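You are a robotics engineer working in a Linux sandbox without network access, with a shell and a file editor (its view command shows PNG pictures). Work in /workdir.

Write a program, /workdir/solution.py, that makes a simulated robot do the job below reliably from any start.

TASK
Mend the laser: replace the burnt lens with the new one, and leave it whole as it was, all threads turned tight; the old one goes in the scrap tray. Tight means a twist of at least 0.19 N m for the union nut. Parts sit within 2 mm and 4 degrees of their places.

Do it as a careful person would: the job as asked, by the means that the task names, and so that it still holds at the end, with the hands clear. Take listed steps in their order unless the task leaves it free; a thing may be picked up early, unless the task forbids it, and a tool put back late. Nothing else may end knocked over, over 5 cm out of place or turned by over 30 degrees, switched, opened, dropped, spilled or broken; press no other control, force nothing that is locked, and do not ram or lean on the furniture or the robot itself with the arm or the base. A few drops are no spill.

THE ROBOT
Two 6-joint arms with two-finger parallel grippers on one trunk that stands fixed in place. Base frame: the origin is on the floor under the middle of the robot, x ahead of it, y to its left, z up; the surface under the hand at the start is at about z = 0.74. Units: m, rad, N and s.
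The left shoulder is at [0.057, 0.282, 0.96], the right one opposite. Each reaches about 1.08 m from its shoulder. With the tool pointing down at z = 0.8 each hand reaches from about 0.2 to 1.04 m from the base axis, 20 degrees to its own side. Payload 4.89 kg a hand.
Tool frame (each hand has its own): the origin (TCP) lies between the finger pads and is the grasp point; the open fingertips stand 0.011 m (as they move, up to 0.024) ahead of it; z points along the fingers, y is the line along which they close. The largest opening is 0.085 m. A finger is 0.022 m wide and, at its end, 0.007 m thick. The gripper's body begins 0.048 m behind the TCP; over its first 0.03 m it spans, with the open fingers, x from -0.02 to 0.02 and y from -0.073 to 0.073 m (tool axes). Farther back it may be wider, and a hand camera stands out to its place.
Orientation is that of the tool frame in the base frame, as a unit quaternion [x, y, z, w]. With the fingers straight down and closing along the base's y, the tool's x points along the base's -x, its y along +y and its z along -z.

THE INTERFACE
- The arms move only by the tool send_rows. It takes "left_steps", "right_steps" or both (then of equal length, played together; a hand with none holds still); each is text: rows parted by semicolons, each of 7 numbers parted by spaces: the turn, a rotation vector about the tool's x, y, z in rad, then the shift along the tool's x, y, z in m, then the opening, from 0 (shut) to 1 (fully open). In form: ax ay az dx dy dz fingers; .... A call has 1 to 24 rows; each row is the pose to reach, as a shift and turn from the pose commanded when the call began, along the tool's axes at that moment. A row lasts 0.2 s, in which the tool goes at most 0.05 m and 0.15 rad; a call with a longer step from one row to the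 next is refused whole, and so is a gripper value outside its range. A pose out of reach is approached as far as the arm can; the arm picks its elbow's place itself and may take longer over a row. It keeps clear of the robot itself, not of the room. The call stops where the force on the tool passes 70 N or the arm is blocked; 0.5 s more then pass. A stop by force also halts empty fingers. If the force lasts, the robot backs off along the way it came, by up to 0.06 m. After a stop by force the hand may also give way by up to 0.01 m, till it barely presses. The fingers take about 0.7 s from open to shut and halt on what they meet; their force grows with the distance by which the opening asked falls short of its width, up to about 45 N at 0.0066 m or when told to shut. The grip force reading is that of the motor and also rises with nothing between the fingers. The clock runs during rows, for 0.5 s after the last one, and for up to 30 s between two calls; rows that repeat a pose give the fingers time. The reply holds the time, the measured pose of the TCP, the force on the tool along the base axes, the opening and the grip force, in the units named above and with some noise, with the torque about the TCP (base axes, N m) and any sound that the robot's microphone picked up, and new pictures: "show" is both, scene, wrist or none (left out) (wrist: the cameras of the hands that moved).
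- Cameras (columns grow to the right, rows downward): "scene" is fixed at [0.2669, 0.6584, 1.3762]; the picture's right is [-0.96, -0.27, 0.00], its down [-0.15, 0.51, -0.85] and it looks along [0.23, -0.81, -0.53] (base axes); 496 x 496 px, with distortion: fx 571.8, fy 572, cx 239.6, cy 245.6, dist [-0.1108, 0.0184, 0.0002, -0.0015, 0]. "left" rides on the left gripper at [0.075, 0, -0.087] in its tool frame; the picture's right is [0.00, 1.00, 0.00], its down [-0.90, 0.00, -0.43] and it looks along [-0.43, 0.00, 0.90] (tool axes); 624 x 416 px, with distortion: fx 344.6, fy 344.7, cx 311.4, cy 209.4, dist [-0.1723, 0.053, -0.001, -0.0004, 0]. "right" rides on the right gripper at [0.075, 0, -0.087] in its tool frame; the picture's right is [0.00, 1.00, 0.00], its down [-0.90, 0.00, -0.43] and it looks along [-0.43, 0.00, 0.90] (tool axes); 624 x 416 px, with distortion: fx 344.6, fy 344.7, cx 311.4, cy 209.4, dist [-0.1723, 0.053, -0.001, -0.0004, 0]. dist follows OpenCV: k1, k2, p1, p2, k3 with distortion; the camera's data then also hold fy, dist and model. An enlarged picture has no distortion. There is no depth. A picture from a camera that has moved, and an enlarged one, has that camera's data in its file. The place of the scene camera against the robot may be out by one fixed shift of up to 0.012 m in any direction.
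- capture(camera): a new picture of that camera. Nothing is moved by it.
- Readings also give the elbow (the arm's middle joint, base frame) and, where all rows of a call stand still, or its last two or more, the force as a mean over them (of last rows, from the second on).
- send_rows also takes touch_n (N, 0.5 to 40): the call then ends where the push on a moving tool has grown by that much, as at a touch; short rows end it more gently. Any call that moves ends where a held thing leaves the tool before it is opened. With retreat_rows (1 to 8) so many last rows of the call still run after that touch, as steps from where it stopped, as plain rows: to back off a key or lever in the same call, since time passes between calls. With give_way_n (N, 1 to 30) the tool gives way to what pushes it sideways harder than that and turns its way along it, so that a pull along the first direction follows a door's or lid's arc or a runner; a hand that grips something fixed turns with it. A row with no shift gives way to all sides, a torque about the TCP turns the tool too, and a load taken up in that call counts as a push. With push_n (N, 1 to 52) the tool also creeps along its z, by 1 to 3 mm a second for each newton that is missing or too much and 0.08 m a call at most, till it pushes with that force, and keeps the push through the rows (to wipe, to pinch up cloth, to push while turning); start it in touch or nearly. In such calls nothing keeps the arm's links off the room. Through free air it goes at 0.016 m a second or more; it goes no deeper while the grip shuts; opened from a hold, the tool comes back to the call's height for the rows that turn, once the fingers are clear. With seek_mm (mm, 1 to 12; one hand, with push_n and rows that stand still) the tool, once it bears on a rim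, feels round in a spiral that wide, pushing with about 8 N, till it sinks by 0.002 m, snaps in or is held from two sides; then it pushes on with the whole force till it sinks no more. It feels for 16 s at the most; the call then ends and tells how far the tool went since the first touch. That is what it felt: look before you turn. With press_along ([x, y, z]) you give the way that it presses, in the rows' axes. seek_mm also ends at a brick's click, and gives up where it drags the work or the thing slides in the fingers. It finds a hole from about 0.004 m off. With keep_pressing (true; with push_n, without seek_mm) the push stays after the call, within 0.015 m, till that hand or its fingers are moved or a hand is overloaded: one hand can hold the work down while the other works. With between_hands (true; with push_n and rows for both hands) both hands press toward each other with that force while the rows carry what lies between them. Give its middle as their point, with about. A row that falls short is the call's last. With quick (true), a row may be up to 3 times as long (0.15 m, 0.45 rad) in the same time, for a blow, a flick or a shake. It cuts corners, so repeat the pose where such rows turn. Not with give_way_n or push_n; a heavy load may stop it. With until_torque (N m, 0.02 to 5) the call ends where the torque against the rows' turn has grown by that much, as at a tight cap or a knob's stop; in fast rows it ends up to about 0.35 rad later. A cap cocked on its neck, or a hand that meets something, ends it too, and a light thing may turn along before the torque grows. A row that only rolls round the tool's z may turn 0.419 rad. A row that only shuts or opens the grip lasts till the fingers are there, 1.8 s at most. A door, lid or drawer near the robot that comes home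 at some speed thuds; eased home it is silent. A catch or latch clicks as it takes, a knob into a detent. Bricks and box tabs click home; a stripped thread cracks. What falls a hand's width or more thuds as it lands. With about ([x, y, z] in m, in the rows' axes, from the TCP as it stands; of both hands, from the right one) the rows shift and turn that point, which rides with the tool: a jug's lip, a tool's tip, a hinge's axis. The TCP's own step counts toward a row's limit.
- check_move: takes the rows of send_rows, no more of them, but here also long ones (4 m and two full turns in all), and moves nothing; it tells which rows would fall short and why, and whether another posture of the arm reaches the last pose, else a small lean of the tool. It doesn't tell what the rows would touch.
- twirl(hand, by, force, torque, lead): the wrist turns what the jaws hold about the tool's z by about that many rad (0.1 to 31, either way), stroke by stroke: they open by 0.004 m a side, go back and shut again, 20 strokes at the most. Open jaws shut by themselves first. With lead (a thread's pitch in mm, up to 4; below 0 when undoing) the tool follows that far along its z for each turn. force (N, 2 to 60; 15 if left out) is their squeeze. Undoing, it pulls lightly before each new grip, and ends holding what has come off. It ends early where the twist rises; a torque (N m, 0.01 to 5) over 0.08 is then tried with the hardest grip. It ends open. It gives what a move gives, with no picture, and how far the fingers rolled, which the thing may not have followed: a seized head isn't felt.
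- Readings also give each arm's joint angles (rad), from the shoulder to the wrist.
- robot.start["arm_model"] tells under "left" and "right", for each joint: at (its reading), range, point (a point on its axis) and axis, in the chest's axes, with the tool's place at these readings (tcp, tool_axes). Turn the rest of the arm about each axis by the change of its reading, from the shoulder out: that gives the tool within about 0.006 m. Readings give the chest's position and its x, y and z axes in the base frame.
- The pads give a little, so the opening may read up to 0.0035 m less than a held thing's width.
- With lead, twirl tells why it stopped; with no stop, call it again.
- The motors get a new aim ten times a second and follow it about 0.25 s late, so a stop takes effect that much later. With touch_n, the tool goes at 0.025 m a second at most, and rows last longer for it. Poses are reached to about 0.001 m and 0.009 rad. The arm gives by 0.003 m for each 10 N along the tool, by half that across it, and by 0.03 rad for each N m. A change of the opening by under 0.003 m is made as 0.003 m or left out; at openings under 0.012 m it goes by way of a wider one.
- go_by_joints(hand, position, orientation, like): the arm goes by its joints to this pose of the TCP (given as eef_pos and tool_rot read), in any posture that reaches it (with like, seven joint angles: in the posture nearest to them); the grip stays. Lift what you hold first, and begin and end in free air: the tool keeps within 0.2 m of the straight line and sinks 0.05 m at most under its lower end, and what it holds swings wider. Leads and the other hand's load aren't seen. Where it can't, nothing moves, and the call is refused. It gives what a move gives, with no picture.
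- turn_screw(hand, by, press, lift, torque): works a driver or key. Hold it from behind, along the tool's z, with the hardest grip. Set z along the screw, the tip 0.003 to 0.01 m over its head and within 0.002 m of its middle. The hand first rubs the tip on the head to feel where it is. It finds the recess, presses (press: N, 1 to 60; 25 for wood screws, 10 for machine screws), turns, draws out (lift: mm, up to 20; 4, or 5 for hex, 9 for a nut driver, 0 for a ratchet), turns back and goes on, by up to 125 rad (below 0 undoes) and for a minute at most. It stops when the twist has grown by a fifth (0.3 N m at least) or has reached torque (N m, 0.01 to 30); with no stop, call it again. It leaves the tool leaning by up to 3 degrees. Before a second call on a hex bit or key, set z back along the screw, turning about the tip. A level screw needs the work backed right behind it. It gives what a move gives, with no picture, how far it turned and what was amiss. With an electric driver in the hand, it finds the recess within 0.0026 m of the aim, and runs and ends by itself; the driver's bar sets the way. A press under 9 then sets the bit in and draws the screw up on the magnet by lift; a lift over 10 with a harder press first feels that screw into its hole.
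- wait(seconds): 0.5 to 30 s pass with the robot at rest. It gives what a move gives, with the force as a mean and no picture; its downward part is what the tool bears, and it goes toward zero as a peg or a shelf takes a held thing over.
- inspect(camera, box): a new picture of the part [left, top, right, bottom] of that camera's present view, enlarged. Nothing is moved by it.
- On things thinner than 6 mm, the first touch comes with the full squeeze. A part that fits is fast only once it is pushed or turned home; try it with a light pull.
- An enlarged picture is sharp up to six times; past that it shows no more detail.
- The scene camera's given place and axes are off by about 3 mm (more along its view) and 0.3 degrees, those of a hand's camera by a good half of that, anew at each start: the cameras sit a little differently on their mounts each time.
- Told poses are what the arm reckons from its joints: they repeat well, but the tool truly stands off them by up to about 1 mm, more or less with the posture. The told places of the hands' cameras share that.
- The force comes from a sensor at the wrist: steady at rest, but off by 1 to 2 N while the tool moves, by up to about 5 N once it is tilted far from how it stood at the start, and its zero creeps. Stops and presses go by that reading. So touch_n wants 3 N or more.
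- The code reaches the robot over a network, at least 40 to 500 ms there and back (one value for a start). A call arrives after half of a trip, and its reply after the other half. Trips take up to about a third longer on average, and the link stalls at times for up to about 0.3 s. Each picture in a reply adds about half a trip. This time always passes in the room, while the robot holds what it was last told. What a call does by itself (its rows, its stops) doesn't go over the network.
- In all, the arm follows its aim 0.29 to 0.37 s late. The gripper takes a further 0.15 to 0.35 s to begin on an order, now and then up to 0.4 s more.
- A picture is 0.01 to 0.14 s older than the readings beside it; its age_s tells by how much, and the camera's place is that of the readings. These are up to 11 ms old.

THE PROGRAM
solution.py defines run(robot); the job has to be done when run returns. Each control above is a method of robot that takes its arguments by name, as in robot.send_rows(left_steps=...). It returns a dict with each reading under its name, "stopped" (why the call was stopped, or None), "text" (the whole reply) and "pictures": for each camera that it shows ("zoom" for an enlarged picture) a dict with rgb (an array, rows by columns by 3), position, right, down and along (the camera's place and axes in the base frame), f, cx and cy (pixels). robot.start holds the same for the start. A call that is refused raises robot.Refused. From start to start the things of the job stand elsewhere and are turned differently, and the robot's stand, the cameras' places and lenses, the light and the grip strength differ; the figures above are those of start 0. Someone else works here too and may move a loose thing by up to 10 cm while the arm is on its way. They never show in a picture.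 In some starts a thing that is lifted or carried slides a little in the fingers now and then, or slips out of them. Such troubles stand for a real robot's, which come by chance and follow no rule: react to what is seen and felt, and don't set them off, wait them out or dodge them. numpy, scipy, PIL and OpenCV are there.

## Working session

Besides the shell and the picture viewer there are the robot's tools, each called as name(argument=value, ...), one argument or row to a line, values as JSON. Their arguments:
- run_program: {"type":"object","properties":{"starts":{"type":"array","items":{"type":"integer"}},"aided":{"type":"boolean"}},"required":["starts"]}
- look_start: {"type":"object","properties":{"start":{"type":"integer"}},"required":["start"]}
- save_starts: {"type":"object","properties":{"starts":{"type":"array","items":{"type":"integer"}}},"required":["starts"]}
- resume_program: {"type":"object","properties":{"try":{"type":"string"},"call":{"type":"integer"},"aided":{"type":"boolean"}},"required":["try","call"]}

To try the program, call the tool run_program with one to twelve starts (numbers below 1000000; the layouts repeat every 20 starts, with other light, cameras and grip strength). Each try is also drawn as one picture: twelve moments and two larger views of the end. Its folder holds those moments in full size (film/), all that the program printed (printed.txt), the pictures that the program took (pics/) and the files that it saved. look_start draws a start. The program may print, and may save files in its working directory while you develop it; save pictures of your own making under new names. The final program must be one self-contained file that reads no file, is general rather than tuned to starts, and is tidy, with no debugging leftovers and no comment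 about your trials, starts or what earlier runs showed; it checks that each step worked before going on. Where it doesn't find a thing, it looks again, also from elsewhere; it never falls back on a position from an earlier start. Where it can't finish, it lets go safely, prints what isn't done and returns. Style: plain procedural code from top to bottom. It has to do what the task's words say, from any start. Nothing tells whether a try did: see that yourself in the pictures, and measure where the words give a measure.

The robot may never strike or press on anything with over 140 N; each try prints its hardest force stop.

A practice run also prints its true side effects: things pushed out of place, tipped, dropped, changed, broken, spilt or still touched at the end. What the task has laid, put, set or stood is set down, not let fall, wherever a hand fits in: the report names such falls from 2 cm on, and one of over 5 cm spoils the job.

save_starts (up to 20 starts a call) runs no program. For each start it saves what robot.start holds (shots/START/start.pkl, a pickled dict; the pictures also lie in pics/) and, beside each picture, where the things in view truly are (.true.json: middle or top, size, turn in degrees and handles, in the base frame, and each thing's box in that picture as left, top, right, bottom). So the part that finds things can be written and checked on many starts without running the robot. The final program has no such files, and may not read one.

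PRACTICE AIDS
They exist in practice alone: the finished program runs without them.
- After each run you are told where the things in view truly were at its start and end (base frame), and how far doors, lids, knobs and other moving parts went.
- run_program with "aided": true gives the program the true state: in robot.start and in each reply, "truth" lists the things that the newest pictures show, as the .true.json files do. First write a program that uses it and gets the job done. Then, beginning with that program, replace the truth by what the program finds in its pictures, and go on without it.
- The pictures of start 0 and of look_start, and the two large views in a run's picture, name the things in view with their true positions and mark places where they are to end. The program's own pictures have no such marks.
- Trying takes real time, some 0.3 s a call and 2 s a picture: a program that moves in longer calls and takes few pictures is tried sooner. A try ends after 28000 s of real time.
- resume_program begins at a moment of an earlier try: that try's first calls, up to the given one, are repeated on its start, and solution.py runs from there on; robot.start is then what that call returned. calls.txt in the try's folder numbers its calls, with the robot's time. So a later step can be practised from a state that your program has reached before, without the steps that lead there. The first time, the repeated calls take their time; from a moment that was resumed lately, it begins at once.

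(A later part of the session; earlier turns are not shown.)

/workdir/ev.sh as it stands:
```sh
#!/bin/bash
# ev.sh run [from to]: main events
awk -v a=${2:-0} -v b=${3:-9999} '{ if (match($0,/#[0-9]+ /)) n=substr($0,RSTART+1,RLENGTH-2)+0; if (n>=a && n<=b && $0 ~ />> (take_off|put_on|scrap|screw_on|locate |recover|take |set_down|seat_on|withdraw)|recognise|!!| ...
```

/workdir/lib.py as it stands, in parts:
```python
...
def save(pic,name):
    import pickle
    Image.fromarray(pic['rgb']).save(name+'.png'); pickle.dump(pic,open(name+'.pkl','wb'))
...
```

```bash
cd /workdir; cat lg.sh
```

```text
#!/bin/bash
# lg.sh run from to  (call numbers)
awk -v a=$2 -v b=$3 '{ if (match($0,/#[0-9]+ /)) n=substr($0,RSTART+1,RLENGTH-2)+0; if (n>=a && n<=b) print }' runs/$1/log.txt | sed 's/tray([^)]*None) tray([^)]*)//; s/send //; s/  */ /g; s/(right hand): //; s/, \[ 0. 0. 1000.\]//; s/ cpu[0-9.]*//; s/the force on the tool changed by as much as was asked.*/TOUCH/' | grep -v -e 'TRUTH *$' -e 'capture taken' | cut -c1-${4:-170}
```

```bash
cd /workdir; ./ev.sh 044_start4207 0 170 150 | head -40; grep -n 'nut(' runs/044_start4207/log.txt | cut -c1-200 | head -40
```

```text
6 << recognise n1 <nut+outer foot [780.3 66.6 804. ] tilt 0 hd 0> merit 0.215 pic2
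22 >> locate (new lens)
32 << recognise n18 <new foot [809.6 -53.8 740.2] tilt 0 hd 0> merit 0.180 pic10
38 >> take_off (nut)
77 >> set_down [710.3 -63.4 740.2] 1.643 0.001
81 << set_down False
81 >> set_down [665.3 71.6 740.2] 1.943 0.001
83  w 0.0464 g 0.0 heard: thud|stopped in row 6 (right hand): the held thing left the tool; the commanded pose is now the measured one
83 !! set_down Slipped 
83 !! park Slipped 
83 >> recover 
84  w 0.0504 g 0.1 heard: thud, thud
93 << recognise n17 None merit 0.000 pic17
98 << recognise n1 None merit 0.000 pic19
98 >> take_off (seal ring, powder ring, inner cone, outer cone)
98 >> take <seal+powder+inner+outer foot [780.1 65.6 827.2] tilt 0 hd 0>
98 << choose_grip (0.000, 0.000, 0.044)
107 !! lift Slipped 
107 !! take Slipped 
107 >> recover 
118 << recognise n4 <seal+powder+inner+outer foot [780.2 66. 827.7] tilt 0 hd 0> merit 0.204 pic23
118 >> take <seal+powder+inner+outer foot [780.2 66. 827.7] tilt 0 hd 0>
118 << choose_grip (1.501, 0.000, 0.044)
125 >> set_down [710.3 -63.4 740.2] 1.503 -0.001
140 << recognise n4 None merit 0.000 pic27
140 >> scrap (burnt lens)
145 << recognise n1 <burnt foot [780.4 66.2 815.5] tilt 0 hd 0> merit 0.185 pic29
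145 >> take <burnt foot [780.4 66.2 815.5] tilt 0 hd 0>
145 << choose_grip (-1.497, 0.000, 0.044)
156 >> set_down [904.3 -85.4 744.2] 0.599 0.000
165  w 0.058 g 0.1 right hand out of reach, approached as far as the arm can: row 4 (row 4: joint 3 at its end (1 is at the shoulder); short by 0.024 
168 >> locate (burnt lens)
1:TRUTH new(809, -54, 740, 0) cone(780, 65, 859, 0) nut(780, 65, 804, 0)
71:    TRUTH nut(780, 65, 805, 0)
80:    TRUTH nut(780, 65, 806, 0)
85:    TRUTH nut(780, 65, 807, 0)
90:    TRUTH nut(780, 65, 808, 0)
103:    TRUTH nut(780, 65, 809, 0)
105:    TRUTH nut(780, 66, 813, 0)
108:      TRUTH nut(780, 66, 905, 0)
122:      TRUTH nut(709, -64, 905, 0)
124:      TRUTH nut(710, -64, 771, 0)
134:      TRUTH nut(711, -64, 740, 0)
139:      TRUTH nut(710, -64, 883, 1)
141:      TRUTH nut(510, 119, 710, 149)
146:    TRUTH nut(322, 254, -11, 90)
148:    TRUTH nut(278, 422, -12, 90)
150:    TRUTH nut(255, 509, -11, 90)
```

```bash
cd /workdir && ./lg.sh 044_start5204 200 216 260
```

```text
 #200 t307.9 n1 p [516.2 55.5 829.8] F [-0.3, 0.4, -0.1] Tz 0.01 w 0.0624 g 0.1 
 #201 t311.4 {'touch_n': 5} n14 p [516.4 55.8 764.5] F [-0.6, 0.3, 0.1] Tz 0.01 w 0.0624 g 0.2 
 << reach_for <seal+powder+inner+outer foot [516.2 55.7 739.8] tilt 0 hd 0>
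 #202 t313.6 n2 p [516.2 55.6 764.7] F [-0.5, 0.1, 0.0] Tz 0.01 w 0.0437 g 39.7 
 >> lift 0.016
 #203 t314.9 n3 p [515.9 55.5 780.3] F [-0.2, 0.1, -3.9] Tz -0.01 w 0.0437 g 39.4 
 TRUTH seal(515, 55, 756, 0) powder(515, 55, 766, 0) inner(515, 55, 778, 0) cone(515, 55, 788, 0)
 << fit_rims (<seal+powder+inner+outer foot [515.8 55.6 755.5] tilt 0 hd 21>, 0.241)
 << fit_rims (<seal+powder+inner+outer foot [515.8 55.6 755.3] tilt 0 hd 17>, 0.242)
 << fit_rims (<seal+powder+inner+outer foot [515.8 55.6 755.5] tilt 0 hd 21>, 0.241)
 << fit_rims (<seal+powder+inner+outer foot [515.8 55.6 755.3] tilt 0 hd 17>, 0.242)
 << fit_rims (<seal+powder+inner+outer foot [515. 55. 746.5] tilt 0 hd 21>, 0.113)
 << fit_rims (<seal+powder+inner+outer foot [515.2 55.3 746.7] tilt 0 hd -163>, 0.113)
 << look_at_load True foot [-0.1 0. 24.8] tilt -0.4
 >> seat_on_head 
 #205 t317.3 n4 p [515.8 55.1 867.5] F [-0.2, -0.6, -4.2] Tz -0.01 w 0.0437 g 39.5 
 TRUTH seal(515, 55, 843, 0) powder(515, 55, 853, 0) inner(515, 55, 865, 0) cone(515, 55, 875, 0)
 INJECT seal ring 1 row 5
 #206 t321.4 n15 p [480.3 -84.3 867.5] F [-0.2, 0.1, -0.1] Tz 0.02 w 0.0437 g 39.2 
 TRUTH seal(484, -83, 826, 8) powder(485, -83, 836, 8) inner(488, -81, 848, 8) cone(489, -81, 858, 8)
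 !! seat_on_head Stuck the arm met something on its way
!! put_on Stuck the arm met something on its way
>> withdraw 
 >> park 
 << parking_pose ([ 471.7 -229.6 739.7], 0.305)
 >> set_down [ 471.7 -229.6 739.7] 0.305 -0.007
 #207 t323.5 n6 p [ 471. -229.8 867.8] F [-0.1, 0.5, -3.3] Tz -0.01 w 0.0437 g 38.8 
 TRUTH new(480, -86, 815, 0) seal(481, -171, 740, 12) powder(477, -228, 838, 2) inner(478, -227, 851, 3) cone(479, -227, 861, 3)
 #208 t324.8 n3 p [ 471.5 -230. 795. ] F [-0.8, 0.0, -3.4] Tz 0.02 w 0.0437 g 39.7 
 TRUTH powder(477, -228, 765, 2) inner(479, -228, 778, 3) cone(480, -227, 788, 3)
 TRUTH cone(480, -228, 788, 3)
 << fit_rims (<seal+powder+inner+outer foot [ 478.7 -228. 770.4] tilt 0 hd 9>, 0.104)
 << fit_rims (<seal+powder+inner+outer foot [ 477.7 -228.6 766.3] tilt 5 hd 17>, 0.120)
 << fit_rims (<seal+powder+inner+outer foot [ 483.1 -226.5 762. ] tilt 0 hd 9>, 0.097)
 << fit_rims (<seal+powder+inner+outer foot [ 477.7 -228.7 766.2] tilt 5 hd 17>, 0.123)
 << fit_rims (<seal+powder+inner+outer foot [ 478.9 -227.8 758.5] tilt 0 hd 9>, 0.144)
 << fit_rims (<seal+powder+inner+outer foot [ 472.8 -230.8 753. ] tilt 4 hd 17>, 0.057)
 << look_at_load True foot [-6.5 -0. 28.6] tilt 4.8
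 #210 t327.5 {'touch_n': 4} n6 p [ 462.4 -232.7 776.3] F [0.2, -0.1, -3.4] Tz 0.01 w 0.0437 g 39.1 
 TRUTH powder(468, -231, 746, 2) inner(470, -230, 759, 3) cone(471, -230, 769, 3)
 #211 t330.1 {'touch_n': 4} n20 p [ 462.5 -232.9 769.7] F [-0.5, 0.4, -3.0] Tz 0.03 w 0.0437 g 38.8 stopped in row 10 TOUCH
 TRUTH powder(468, -231, 740, 2) inner(470, -230, 752, 3) cone(471, -230, 762, 3)
 >> let_go 
 #212 t331.3 n2 p [ 462.6 -232.9 769.7] F [-0.3, 0.4, -0.2] Tz 0.03 w 0.048 g 0.0 
 TRUTH powder(468, -231, 740, 0) inner(469, -231, 752, 0) cone(469, -231, 762, 0)
 #213 t332.8 n2 p [ 462.5 -232.9 769.7] F [-0.5, 0.2, 0.0] Tz 0.02 w 0.0581 g 0.1 
 #214 t334.5 n5 p [ 462.5 -232.6 837.6] F [0.0, 0.1, -0.3] Tz 0.0 w 0.0581 g 0.0 
 << set_down True
 #215 t336.2 n2 p [ 462.4 -232.6 837.7] F [0.0, 0.1, -0.4] Tz 0.0 w 0.0722 g 0.1 
 #216 t338.6 n9 p [ 462.5 -233.7 1039.5] F [-0.4, 0.0, -0.1] Tz 0.01 w 0.0722 g 0.1 
```

```bash
cd /workdir && ./lg.sh 044_start4207 66 112 220
```

```text
 #66 t124.2 n8 p [780.5 65.6 865.4] F [0.2, -0.1, 0.1] Tz 0.0 w 0.0724 g 0.1 
 #67 t126.6 n2 p [780.3 65.7 865.8] F [2.4, 0.6, -0.2] Tz 0.01 w 0.0569 g 24.9 
 #68 t129.0 n8 p [780.1 64.4 866.6] F [-2.5, -3.2, -0.6] Tz -0.03 w 0.0569 g 24.9 
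 #69 t130.5 n3 p [780.1 64.4 866.7] F [-1.9, -2.7, -7.4] Tz 0.01 w 0.0569 g 24.8 
 #70 t131.5 n1 p [780.2 64.4 866.7] F [-3.9, -4.1, 0.0] Tz 0.01 w 0.0569 g 24.8 
 #71 t133.2 n2 p [780.4 65.4 866.6] F [0.1, -0.1, -0.4] Tz 0.01 w 0.0724 g 0.1 
 #72 t135.8 n8 p [780.4 65.4 866.5] F [-0.2, -0.4, -0.1] Tz -0.01 w 0.0724 g 0.0 
 #73 t138.2 n2 p [780.1 65.4 866.4] F [1.2, 0.3, -0.5] Tz 0.03 w 0.0569 g 25.3 
 #74 t140.6 n8 p [780. 65. 866.8] F [0.4, -0.5, 0.1] Tz 0.02 w 0.0569 g 25.0 
 TRUTH nut(780, 65, 809, 0)
 #75 t142.1 n3 p [780.5 65.1 871.1] F [0.4, -0.3, -2.2] Tz 0.0 w 0.0569 g 24.7 
 TRUTH nut(780, 66, 813, 0)
 >> lift 0.092
 #76 t145.3 n12 p [780.2 65.2 963.4] F [0.1, -0.4, -2.1] Tz 0.0 w 0.0569 g 24.6 
 TRUTH nut(780, 66, 905, 0)
 TRUTH seal(780, 65, 827, 0) powder(780, 65, 837, 0) burnt(780, 65, 815, 0)
 << fit_rims (<nut foot [779.6 65.9 905.3] tilt 0 hd 2>, 0.278)
 << fit_rims (<nut foot [779.6 66. 905.2] tilt 0 hd -16>, 0.279)
 << fit_rims (<nut foot [779.6 66. 905.2] tilt 0 hd 2>, 0.278)
 << fit_rims (<nut foot [779.6 66.1 905.3] tilt 0 hd -39>, 0.279)
 << fit_rims (<nut foot [779.6 65.9 905.2] tilt 0 hd 2>, 0.279)
 << fit_rims (<nut foot [779.6 66. 905.2] tilt 0 hd -15>, 0.279)
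 << look_at_load True foot [-0.7 0. 58.1] tilt 0.1
 >> park 
 << parking_pose ([710.3 -63.4 740.2], 1.643)
 >> set_down [710.3 -63.4 740.2] 1.643 0.001
 #78 t148.2 n6 p [709.3 -63.9 963.3] F [0.2, -0.1, -1.6] Tz 0.0 w 0.0569 g 25.4 
 TRUTH nut(709, -64, 905, 0)
 #79 t150.2 n6 p [710.4 -64.4 828.5] F [0.0, -0.2, -1.6] Tz 0.02 w 0.0569 g 24.6 
 TRUTH nut(710, -64, 771, 0)
 << fit_rims (<nut foot [709.6 -63.7 770.5] tilt 0 hd 2>, 0.288)
 << fit_rims (<nut foot [709.6 -63.5 770.5] tilt 0 hd -24>, 0.288)
 << fit_rims (<nut foot [709.6 -63.7 770.6] tilt 0 hd 2>, 0.288)
 << fit_rims (<nut foot [709.6 -63.6 770.5] tilt 0 hd -28>, 0.288)
 << fit_rims (<nut foot [710.6 -61.1 760.9] tilt 0 hd 2>, 0.060)
 << fit_rims (<nut foot [709.6 -63.6 770.6] tilt 0 hd -13>, 0.288)
 << look_at_load True foot [-0.7 0. 58. ] tilt 0.1
 #81 t152.8 {'touch_n': 4} n7 p [710.6 -64.6 819.6] F [-0.1, -0.5, 1.4] Tz 0.02 w 0.0569 g 24.6 stopped in row 5 TOUCH
 TRUTH nut(711, -64, 740, 0)
 << set_down False
 << parking_pose ([665.3 71.6 740.2], 1.943)
 >> set_down [665.3 71.6 740.2] 1.943 0.001
 #82 t155.2 n6 p [710.3 -64.2 963.6] F [-0.2, -0.4, -1.8] Tz -0.01 w 0.0569 g 25.3 
 TRUTH nut(710, -64, 883, 1)
 #83 t157.4 n6 p [665.4 71.7 962.5] F [0.3, -0.8, -0.2] Tz 0.01 w 0.0464 g 0.0 heard: thud|stopped in row 6 the held thing left the tool; the commanded pose is now the measured one
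 TRUTH nut(510, 119, 710, 149)
 !! set_down Slipped 
 !! park Slipped 
 >> recover 
 #84 t159.3 n2 p [665.4 71.8 962.6] F [0.1, -0.6, -0.1] Tz 0.01 w 0.0504 g 0.1 heard: thud, thud
 TRUTH nut(322, 254, -11, 90)
 #85 t161.1 n2 p [665.4 71.8 962.6] F [0.1, -0.5, -0.1] Tz 0.01 w 0.0706 g 0.0 
 TRUTH nut(278, 422, -12, 90)
 #86 t165.0 n15 p [ 745.9 42.5 1070.3] F [-0.3, -0.5, -0.6] Tz 0.01 w 0.0706 g 0.0 
 TRUTH nut(255, 509, -11, 90)
 << spot_tray ([903.3 -83.4 740.2], 1.510)
 >> find_on_head (nut)
 #88 t167.0 n2 p [ 745.8 42.7 1070.3] F [-0.1, -0.7, -0.6] Tz 0.0 w 0.0853 g 0.1 
 #89 t168.5 n3 p [776.1 62.6 979.6] F [-0.3, -0.5, 0.0] Tz 0.01 w 0.0853 g 0.1 
 #90 t169.6 n1 p [776.3 62.9 979.4] F [0.1, -0.3, 0.0] Tz 0.0 w 0.0853 g 0.1 
 #92 t173.1 n12 p [776.2 62.6 980. ] F [0.0, -0.5, -0.6] Tz 0.01 w 0.0853 g 0.1 
 << recognise n17 None merit 0.000 pic17
 #94 t174.7 n2 p [776.4 62.5 979.8] F [0.0, -0.6, -0.6] Tz 0.01 w 0.0853 g 0.0 
 #95 t176.0 n2 p [780.1 65.3 920.1] F [0.4, -0.5, 0.1] Tz 0.0 w 0.0853 g 0.0 
 #97 t179.5 n12 p [780. 65.7 919.9] F [0.0, -0.1, 0.3] Tz 0.01 w 0.0853 g 0.1 
 << recognise n1 None merit 0.000 pic19
>> take_off (seal ring, powder ring, inner cone, outer cone)
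 >> take <seal+powder+inner+outer foot [780.1 65.6 827.2] tilt 0 hd 0>
 << choose_grip (0.000, 0.000, 0.044)
 >> reach_for <seal+powder+inner+outer foot [780.1 65.6 827.2] tilt 0 hd 0> 0.000 0.000 0.044
 #99 t181.4 n2 p [780. 65.7 919.8] F [0.3, -0.2, 0.3] Tz 0.02 w 0.0623 g 0.1 
 #100 t182.5 n1 p [780. 65.7 930.3] F [0.3, -0.2, -0.4] Tz -0.01 w 0.0623 g 0.0 
 #101 t183.5 n1 p [780. 65.7 925.2] F [0.1, -0.2, 0.2] Tz 0.02 w 0.0623 g 0.1 
 #102 t184.6 n1 p [779.7 65.9 917.7] F [0.0, -0.2, 0.3] Tz 0.02 w 0.0623 g 0.1 
 #103 t188.2 {'touch_n': 5} n14 p [780. 65.9 851.8] F [0.2, -0.6, 0.4] Tz 0.01 w 0.0623 g 0.1 
 << reach_for <seal+powder+inner+outer foot [780.1 65.6 827.2] tilt 0 hd 0>
 #104 t190.8 n2 p [780. 65.6 852.2] F [0.2, -0.5, 3.2] Tz 0.01 w 0.0439 g 24.5 
 TRUTH seal(780, 66, 827, 0) powder(780, 66, 837, 0) inner(780, 66, 849, 0) cone(780, 66, 859, 0)
 >> lift 0.016
 #105 t193.4 n3 p [779.9 65.6 869.2] F [0.6, -0.3, -0.1] Tz 0.0 w 0.0439 g 24.3 
 TRUTH burnt(780, 66, 815, 0)
 << fit_rims (<seal+powder+inner+outer foot [781.3 66.3 836. ] tilt 0 hd -0>, 0.106)
 << fit_rims (<seal+powder+inner+outer foot [782.7 66.4 844.8] tilt 0 hd 180>, 0.101)
 << fit_rims (<seal+powder+inner+outer foot [780.2 66.4 827.3] tilt 0 hd -0>, 0.237)
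 << fit_rims (<seal+powder+inner+outer foot [781.9 66.3 834.9] tilt 0 hd -0>, 0.101)
 << fit_rims (<seal+powder+inner+outer foot [780.2 66.4 827.4] tilt 0 hd -0>, 0.236)
 << fit_rims (<seal+powder+inner+outer foot [780.4 66.4 827.2] tilt 0 hd 0>, 0.238)
 << look_at_load True foot [-0.4 0. 41.9] tilt 0.1
 #107 t195.7 {'touch_n': 4} n9 p [779.9 65.6 869.2] F [0.8, -0.1, -2.1] Tz 0.0 w 0.0439 g 24.5 stopped in row 3 TOUCH
 !! lift Slipped 
 !! take Slipped 
 >> recover 
 #108 t197.4 n2 p [779.9 65.6 869.2] F [0.2, -0.2, -0.2] Tz 0.0 w 0.0482 g 0.0 
 #109 t199.0 n2 p [779.9 65.6 869.2] F [0.1, -0.1, -0.3] Tz 0.0 w 0.0706 g 0.1 
 #110 t200.2 n2 p [780. 65.7 930.1] F [0.9, -0.4, -0.9] Tz -0.01 w 0.0706 g 0.1 
 #111 t201.9 n4 p [ 746.4 42.4 1069.5] F [0.5, -0.2, -0.4] Tz 0.01 w 0.0706 g 0.0 
 << spot_tray ([903.3 -83.4 740.2], 1.510)
 >> find_on_head (seal ring, powder ring, inner cone, outer cone)
```

```bash
cd /workdir; ./ev.sh 044_start2119 85 700 130 | grep -v -e '>> locate' -e '>> recover' -e '!! take' | cut -c1-130 | head -120
```

```text
93 << recognise n1 None merit 0.000 pic16
93 >> take_off (seal ring, powder ring, inner cone, outer cone)
93 >> take <seal+powder+inner+outer foot [479.8 64.6 827. ] tilt 0 hd 0>
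93 << choose_grip (0.141, 0.000, 0.044)
101 >> set_down [545.7 188.2 740. ] -0.159 -0.000
101 INJECT seal ring 0 row 0
102 !! set_down Slipped 
102 !! park Slipped 
112 << recognise n4 None merit 0.000 pic20
112 >> scrap (burnt lens)
117 << recognise n1 <burnt foot [479.8 64. 815.4] tilt 0 hd 0> merit 0.191 pic22
117 >> take <burnt foot [479.8 64. 815.4] tilt 0 hd 0>
117 << choose_grip (-0.000, 0.000, 0.044)
128 >> set_down [549.3 -77.2 744. ] -0.001 0.000
145 << recognise n18 <burnt foot [548.9 -78.2 745. ] tilt 0 hd 0> merit 0.157 pic28
145 >> put_on (new lens)
153 << recognise n18 <new foot [389.4 73.8 740. ] tilt 0 hd 0> merit 0.190 pic30
153 >> take <new foot [389.4 73.8 740. ] tilt 0 hd 0>
153 << choose_grip (-0.599, 0.000, 0.044)
164 >> seat_on_head 
170 << seat_on_head True
178 << recognise n1 <new foot [479.8 64.7 815. ] tilt 0 hd 0> merit 0.211 pic35
178 >> put_on (seal ring, powder ring, inner cone, outer cone)
188 << recognise n285 <seal+powder foot [544.4 121. 767.3] tilt 168 hd 180> merit 0.232 pic38
188 >> take <seal+powder foot [544.4 121. 767.3] tilt 168 hd 180>
188 << choose_grip (-0.004, 0.000, 0.044)
198 >> set_down [410.7 -51.8 740. ] -0.903 -0.000
211 << recognise n285 <seal+powder foot [408.7 -49.7 766. ] tilt 180 hd -180> merit 0.252 pic41
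211 >> take <seal+powder foot [408.7 -49.7 766. ] tilt 180 hd -180>
211 << choose_grip (-0.303, -0.750, 0.044)
221 >> set_down [440.7 203.2 740. ] 3.296 0.750
238 << recognise n285 <seal+powder foot [454.6 201.8 761.3] tilt 88 hd -171> merit 0.175 pic44
238 >> take <seal+powder foot [454.6 201.8 761.3] tilt 88 hd -171>
238 << choose_grip (3.297, -0.750, 0.044)
248 >> set_down [365.7 68.2 740. ] 1.200 0.750
265 << recognise n285 <seal+powder foot [366.1 67.8 740. ] tilt 0 hd 0> merit 0.171 pic48
265 >> take <seal+powder foot [366.1 67.8 740. ] tilt 0 hd 0>
265 << choose_grip (-0.304, 0.000, 0.044)
276 >> seat_on_head 
282 << seat_on_head True
290 << recognise n4 <seal+powder foot [479.8 64. 827. ] tilt 0 hd 0> merit 0.174 pic53
299 << recognise n99 <inner+outer foot [553.9 149.7 762.1] tilt 92 hd 26> merit 0.220 pic56
299 >> take <inner+outer foot [553.9 149.7 762.1] tilt 92 hd 26>
299 << choose_grip (0.448, 0.000, 0.044)
304 !! reach_for Slipped 
314 << recognise n2 None merit 0.000 pic59
321 << recognise n99 <inner+outer foot [553.2 149.6 763. ] tilt 93 hd 26> merit 0.200 pic61
321 >> take <inner+outer foot [553.2 149.6 763. ] tilt 93 hd 26>
321 << choose_grip (0.459, -0.375, 0.044)
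326 !! reach_for Slipped 
336 << recognise n2 None merit 0.000 pic64
343 << recognise n99 <inner+outer foot [553.2 149.5 763. ] tilt 93 hd 26> merit 0.202 pic66
343 >> take <inner+outer foot [553.2 149.5 763. ] tilt 93 hd 26>
343 << choose_grip (0.454, 0.375, 0.044)
348 !! reach_for Slipped 
358 << recognise n2 None merit 0.000 pic69
365 << recognise n99 <inner+outer foot [553.2 149.5 762.4] tilt 93 hd 26> merit 0.205 pic71
365 >> take <inner+outer foot [553.2 149.5 762.4] tilt 93 hd 26>
365 << choose_grip (0.457, 0.000, 0.044)
370 !! reach_for Slipped 
380 << recognise n2 None merit 0.000 pic74
387 << recognise n99 <inner+outer foot [553.8 149.7 761.7] tilt 92 hd 26> merit 0.204 pic76
387 >> take <inner+outer foot [553.8 149.7 761.7] tilt 92 hd 26>
387 << choose_grip (0.450, 0.000, 0.044)
392 !! reach_for Slipped 
402 << recognise n2 None merit 0.000 pic79
409 << recognise n99 <inner+outer foot [553.9 149.6 761.6] tilt 92 hd 26> merit 0.210 pic81
409 >> take <inner+outer foot [553.9 149.6 761.6] tilt 92 hd 26>
409 << choose_grip (0.452, -0.375, 0.044)
417 !! reach_for Slipped 
427 << recognise n2 None merit 0.000 pic85
434 << recognise n99 <inner+outer foot [553.9 149.7 761.7] tilt 92 hd 26> merit 0.201 pic87
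434 >> take <inner+outer foot [553.9 149.7 761.7] tilt 92 hd 26>
434 << choose_grip (0.452, 0.375, 0.044)
442 !! reach_for Slipped 
452 << recognise n2 None merit 0.000 pic91
459 << recognise n99 <inner+outer foot [553.6 149.5 762.5] tilt 92 hd 26> merit 0.234 pic93
459 >> take <inner+outer foot [553.6 149.5 762.5] tilt 92 hd 26>
459 << choose_grip (0.461, 0.000, 0.044)
467 !! reach_for Slipped 
477 << recognise n2 None merit 0.000 pic97
484 << recognise n99 <inner+outer foot [553.2 149.3 762.7] tilt 93 hd 26> merit 0.208 pic99
484 >> take <inner+outer foot [553.2 149.3 762.7] tilt 93 hd 26>
484 << choose_grip (0.460, 0.000, 0.044)
492 !! reach_for Slipped 
502 << recognise n2 None merit 0.000 pic103
509 << recognise n99 <inner+outer foot [553.3 149.4 762.3] tilt 93 hd 26> merit 0.208 pic105
509 >> take <inner+outer foot [553.3 149.4 762.3] tilt 93 hd 26>
509 << choose_grip (0.459, 0.000, 0.044)
517 !! reach_for Slipped 
527 << recognise n2 None merit 0.000 pic109
534 << recognise n99 <inner+outer foot [553.6 149.6 762.1] tilt 92 hd 26> merit 0.208 pic111
534 >> take <inner+outer foot [553.6 149.6 762.1] tilt 92 hd 26>
534 << choose_grip (0.453, 0.000, 0.044)
542 !! reach_for Slipped 
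552 << recognise n2 None merit 0.000 pic115
559 << recognise n99 <inner+outer foot [553.7 149.8 761.9] tilt 92 hd 26> merit 0.206 pic117
559 >> take <inner+outer foot [553.7 149.8 761.9] tilt 92 hd 26>
559 << choose_grip (0.453, 0.750, 0.044)
564 !! reach_for Slipped 
574 << recognise n2 None merit 0.000 pic120
581 << recognise n99 <inner+outer foot [553.6 149.6 762.4] tilt 92 hd 26> merit 0.233 pic122
581 >> take <inner+outer foot [553.6 149.6 762.4] tilt 92 hd 26>
581 << choose_grip (0.459, 0.000, 0.044)
589 !! reach_for Slipped 
599 << recognise n2 None merit 0.000 pic126
599 !! put_on Stuck the inner cone could not be seated
599 >> withdraw 
```

```bash
cd /workdir && ./lg.sh 044_start2119 299 305 220; ./lg.sh 044_start2119 409 418 220;  grep -n 'inner(' runs/044_start2119/log.txt | tail -3 | cut -c1-200; cat sheet2.py
```

```text
 << recognise n99 <inner+outer foot [553.9 149.7 762.1] tilt 92 hd 26> merit 0.220 pic56
 << locate <inner+outer foot [553.9 149.7 762.1] tilt 92 hd 26>
 >> clear_of_walls <inner+outer foot [553.9 149.7 762.1] tilt 92 hd 26>
 << clear_of_walls <inner+outer foot [553.9 149.7 762.1] tilt 92 hd 26>
 >> take <inner+outer foot [553.9 149.7 762.1] tilt 92 hd 26>
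 << choose_grip (0.448, 0.000, 0.044)
 >> reach_for <inner+outer foot [553.9 149.7 762.1] tilt 92 hd 26> 0.448 0.000 0.044
 #300 t596.5 n2 p [555.6 153.4 860. ] F [-0.3, 0.1, 0.0] Tz 0.01 w 0.0621 g 0.1 
 #301 t598.0 n2 p [555.9 153.2 929.9] F [-0.2, 0.2, -0.7] Tz -0.01 w 0.0621 g 0.0 
 #302 t600.8 n9 p [562.9 154.3 929.5] F [-0.7, 0.3, -0.5] Tz 0.03 w 0.0621 g 0.0 
 #303 t602.0 n1 p [562.9 153.6 896.4] F [0.3, -0.1, 0.0] Tz 0.0 w 0.0621 g 0.0 
 #304 t606.1 {'touch_n': 5} n17 p [563.1 153.7 829.1] F [-0.5, -0.1, 0.5] Tz 0.04 w 0.0621 g 0.4 stopped in row 17 TOUCH
 !! reach_for Slipped 
 !! take Slipped 
 >> recover 
 #305 t607.7 n2 p [563.1 153.7 829.2] F [-0.2, 0.1, -0.1] Tz 0.03 w 0.0659 g 0.1 
 << recognise n99 <inner+outer foot [553.9 149.6 761.6] tilt 92 hd 26> merit 0.210 pic81
 << locate <inner+outer foot [553.9 149.6 761.6] tilt 92 hd 26>
 >> clear_of_walls <inner+outer foot [553.9 149.6 761.6] tilt 92 hd 26>
 << clear_of_walls <inner+outer foot [553.9 149.6 761.6] tilt 92 hd 26>
 >> take <inner+outer foot [553.9 149.6 761.6] tilt 92 hd 26>
 << choose_grip (0.452, -0.375, 0.044)
 >> reach_for <inner+outer foot [553.9 149.6 761.6] tilt 92 hd 26> 0.452 -0.375 0.044
 #410 t819.1 n2 p [573.3 159.1 859.9] F [0.2, -0.3, -0.4] Tz 0.0 w 0.0621 g 0.0 
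 #411 t820.5 n2 p [573.4 159.6 930.1] F [-0.2, 0.0, -0.7] Tz 0.0 w 0.0621 g 0.1 
 #412 t822.5 n5 p [581.3 163.6 930.4] F [-0.1, -0.5, 0.8] Tz -0.01 w 0.0621 g 0.0 
 #413 t823.7 n1 p [581.6 163.4 896.1] F [0.0, -0.2, 0.2] Tz 0.0 w 0.0621 g 0.1 
 #414 t828.1 {'touch_n': 5} n17 p [581.8 163.2 815.7] F [0.2, -0.5, 0.6] Tz -0.02 w 0.0621 g 0.1 
 TRUTH nut(594, 91, 740, 0)
 << fit_rims (<inner+outer foot [553.5 149.9 761.6] tilt 92 hd 26>, 0.188)
 #416 t830.0 n1 p [580.4 162.4 810.9] F [0.2, 0.2, 0.5] Tz 0.05 w 0.0621 g 0.0 
 TRUTH nut(594, 90, 740, 0)
 #417 t832.5 {'touch_n': 5} n9 p [571.9 158.9 787.7] F [-0.3, -0.2, 1.1] Tz -0.01 w 0.0621 g 0.1 stopped in row 8 TOUCH
 TRUTH nut(593, 88, 740, 0)
 !! reach_for Slipped 
 !! take Slipped 
 >> recover 
 #418 t834.1 n2 p [572. 159. 787.8] F [-0.1, -0.2, 0.6] Tz -0.02 w 0.0659 g 0.2 
 TRUTH nut(594, 87, 740, 0)
179:      TRUTH seal(543, 121, 748, 168) powder(541, 122, 736, 168) inner(577, 157, 723, 121) cone(583, 163, 720, 121) nut(591, 99, 740, 0)
373:      TRUTH inner(572, 159, 727, 102) cone(580, 163, 726, 102)
376:    TRUTH powder(541, 121, 736, 168) inner(570, 158, 729, 94) cone(578, 162, 729, 94)
import sys,glob,os
from PIL import Image,ImageDraw
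d,a,b=sys.argv[1],int(sys.argv[2]),int(sys.argv[3])
fs=[f for f in sorted(glob.glob(f'runs/{d}/pics/*_right.png')) if a<=int(os.path.basename(f)[:3])<=b]
W,H=260,173; C=6; R=(len(fs)+C-1)//C
im=Image.new('RGB',(W*C,H*R))
for i,f in enumerate(fs):
    t=Image.open(f).convert('RGB').resize((W,H)); ImageDraw.Draw(t).text((3,3),os.path.basename(f)[:3],fill=(0,255,0)); im.paste(t,(i%C*W,i//C*H))
im.save('/workdir/sheet.png')
```

```bash
cd /workdir && ./ev.sh 044_start5206 195 1600 130 | grep -v -e '>> locate' -e '>> recover' -e '!! take' -e 'choose_grip' -e '>> take' | cut -c1-130 | head -70; grep -n 'seal(' runs/044_start5206/log.txt | tail -5 | cut -c1-200
```

```text
204 >> seat_on_head 
205 INJECT seal ring 1 row 4
206  w 0.0 g 27.6 heard: thud, thud
206 !! seat_on_head Slipped 
216 << recognise n4 None merit 0.000 pic42
221 << recognise n1 <new foot [529.9 64.5 814.9] tilt 0 hd 0> merit 0.201 pic44
231 << recognise n381 None merit 0.000 pic47
239 << recognise n285 <powder foot [474.6 301. 755.9] tilt 180 hd -180> merit 0.171 pic49
249 << recognise n117 <inner+outer foot [587.8 206.2 767.4] tilt 119 hd -174> merit 0.201 pic52
257 << recognise n18 None merit 0.000 pic54
258  w 0.0853 g 0.1 right hand out of reach, approached as far as the arm can: row 5 (row 5: joint 3 at its end (1 is at the shoul
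268 << recognise n18 <seal foot [ 813.7 -141.5 760.3] tilt 95 hd -166> merit 0.140 pic57
274 !! reach_for Slipped 
284 << recognise n4 None merit 0.000 pic61
289 << recognise n1 <new foot [529.9 64. 814.9] tilt 0 hd 0> merit 0.189 pic63
297 << recognise n285 None merit 0.000 pic65
307 << recognise n285 <powder foot [474.5 301. 755.9] tilt 180 hd -180> merit 0.176 pic68
317 << recognise n117 <inner+outer foot [587.7 206.3 767.7] tilt 119 hd -174> merit 0.206 pic71
327 << recognise n18 <seal foot [ 811.5 -133.1 760.7] tilt 95 hd -166> merit 0.136 pic74
330  w 0.0621 g 0.2 right hand out of reach, approached as far as the arm can: row 2 (row 2: joint 3 at its end (1 is at the shoul
331  w 0.0621 g 0.1 right hand out of reach, approached as far as the arm can: row 4 (row 4: joint 3 at its end (1 is at the shoul
332 !! reach_for Slipped 
335  w 0.0699 g 0.1 right hand out of reach, approached as far as the arm can: row 2 (row 2: joint 3 at its end (1 is at the shoul
342 << recognise n4 None merit 0.000 pic77
347 << recognise n1 <new foot [529.6 64.1 815.1] tilt 0 hd 0> merit 0.198 pic79
355 << recognise n285 <inner foot [ 847.7 -141.4 762.5] tilt 102 hd -165> merit 0.151 pic81
365 << recognise n183 None merit 0.000 pic84
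373 << recognise n87 <powder foot [474.8 300.8 755.9] tilt 180 hd -180> merit 0.172 pic86
383 << recognise n51 <outer foot [579.5 206.2 760.4] tilt 118 hd -173> merit 0.156 pic89
393 << recognise n18 None merit 0.000 pic92
407 << recognise n18 <seal foot [782.9 9.5 759.6] tilt 96 hd -164> merit 0.150 pic97
413 !! reach_for Slipped 
423 << recognise n4 None merit 0.000 pic101
428 << recognise n1 <new foot [530. 64. 814.9] tilt 0 hd 0> merit 0.187 pic103
436 << recognise n285 <seal foot [779.8 16.4 759.4] tilt 103 hd -164> merit 0.168 pic105
442 !! reach_for Slipped 
452 << recognise n4 None merit 0.000 pic109
457 << recognise n1 <new foot [530.1 64.1 814.9] tilt 0 hd 0> merit 0.179 pic111
465 << recognise n285 None merit 0.000 pic113
475 << recognise n285 <powder foot [474.4 300.8 756.5] tilt 180 hd -180> merit 0.176 pic116
485 << recognise n117 <inner+outer foot [587.6 206.1 768.2] tilt 119 hd -174> merit 0.201 pic119
495 << recognise n18 None merit 0.000 pic122
509 << recognise n18 <seal foot [786.2 -3.9 762.7] tilt 96 hd -164> merit 0.149 pic127
515 !! reach_for Slipped 
525 << recognise n4 None merit 0.000 pic131
530 << recognise n1 <new foot [530. 64. 814.9] tilt 0 hd 0> merit 0.189 pic133
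538 << recognise n285 <seal foot [773.4 6.2 758.9] tilt 74 hd 16> merit 0.125 pic135
546 !! reach_for Slipped 
556 << recognise n4 None merit 0.000 pic139
561 << recognise n1 <new foot [529.8 64.3 814.9] tilt 0 hd 0> merit 0.196 pic141
569 << recognise n285 None merit 0.000 pic143
579 << recognise n285 <powder foot [474.6 300.9 755.9] tilt 180 hd -180> merit 0.162 pic146
589 << recognise n117 <inner+outer foot [587.8 206.7 766.2] tilt 119 hd -174> merit 0.210 pic149
599 << recognise n18 None merit 0.000 pic152
613 << recognise n18 <seal foot [782.5 11.5 760.6] tilt 96 hd -164> merit 0.148 pic157
619 !! reach_for Slipped 
629 << recognise n4 None merit 0.000 pic161
634 << recognise n1 <new foot [530.1 64.3 814.9] tilt 0 hd 0> merit 0.198 pic163
642 << recognise n285 None merit 0.000 pic165
652 << recognise n285 <powder foot [474.5 301. 755.9] tilt 180 hd -180> merit 0.175 pic168
662 << recognise n117 <inner+outer foot [587.7 206.6 767.7] tilt 119 hd -174> merit 0.211 pic171
672 << recognise n18 None merit 0.000 pic174
686 << recognise n18 <seal foot [782.7 8.8 762.2] tilt 96 hd -163> merit 0.150 pic179
692 !! reach_for Slipped 
702 << recognise n4 None merit 0.000 pic183
707 << recognise n1 <new foot [530.1 64. 814.9] tilt 0 hd 0> merit 0.192 pic185
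715 << recognise n285 <seal foot [782.7 12. 760. ] tilt 95 hd -164> merit 0.152 pic187
723 !! reach_for Slipped 
733 << recognise n4 None merit 0.000 pic191
738 << recognise n1 <new foot [530. 64.1 814.9] tilt 0 hd 0> merit 0.189 pic193
386:      TRUTH seal(577, 202, 756, 0) powder(577, 202, 766, 0) inner(577, 202, 778, 0) cone(577, 202, 788, 0)
397:    TRUTH seal(577, 202, 843, 0) powder(577, 202, 853, 0) inner(577, 202, 865, 0) cone(577, 202, 875, 0)
400:    TRUTH seal(609, 2081, -6, 90) powder(475, 302, 740, 180) inner(573, 205, 725, 121) cone(565, 204, 720, 121)
404:    TRUTH seal(1000, 2860, -1, 169)
406:    TRUTH seal(1002, 2855, 0, 180)
```

```bash
cd /workdir && ls runs/044_start5206/pics | head -5; python - <<'E'
import glob,os
from PIL import Image,ImageDraw
fs=sorted(glob.glob('runs/044_start5206/pics/*_right.png'))
print(len(fs))
idx=[44,45,55,56,94,95,96,125,126]
W,H=520,346
im=Image.new('RGB',(W*3,H*3))
for k,i in enumerate(idx):
    t=Image.open(fs[i+1]).convert('RGB').resize((W,H)); ImageDraw.Draw(t).text((3,3),os.path.basename(fs[i+1])[:4],fill=(0,255,0)); im.paste(t,(k%3*W,k//3*H))
im.save('sheet.png')
E
```

```text
000_left.json
000_left.png
000_right.json
000_right.png
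000_scene.json
416
```

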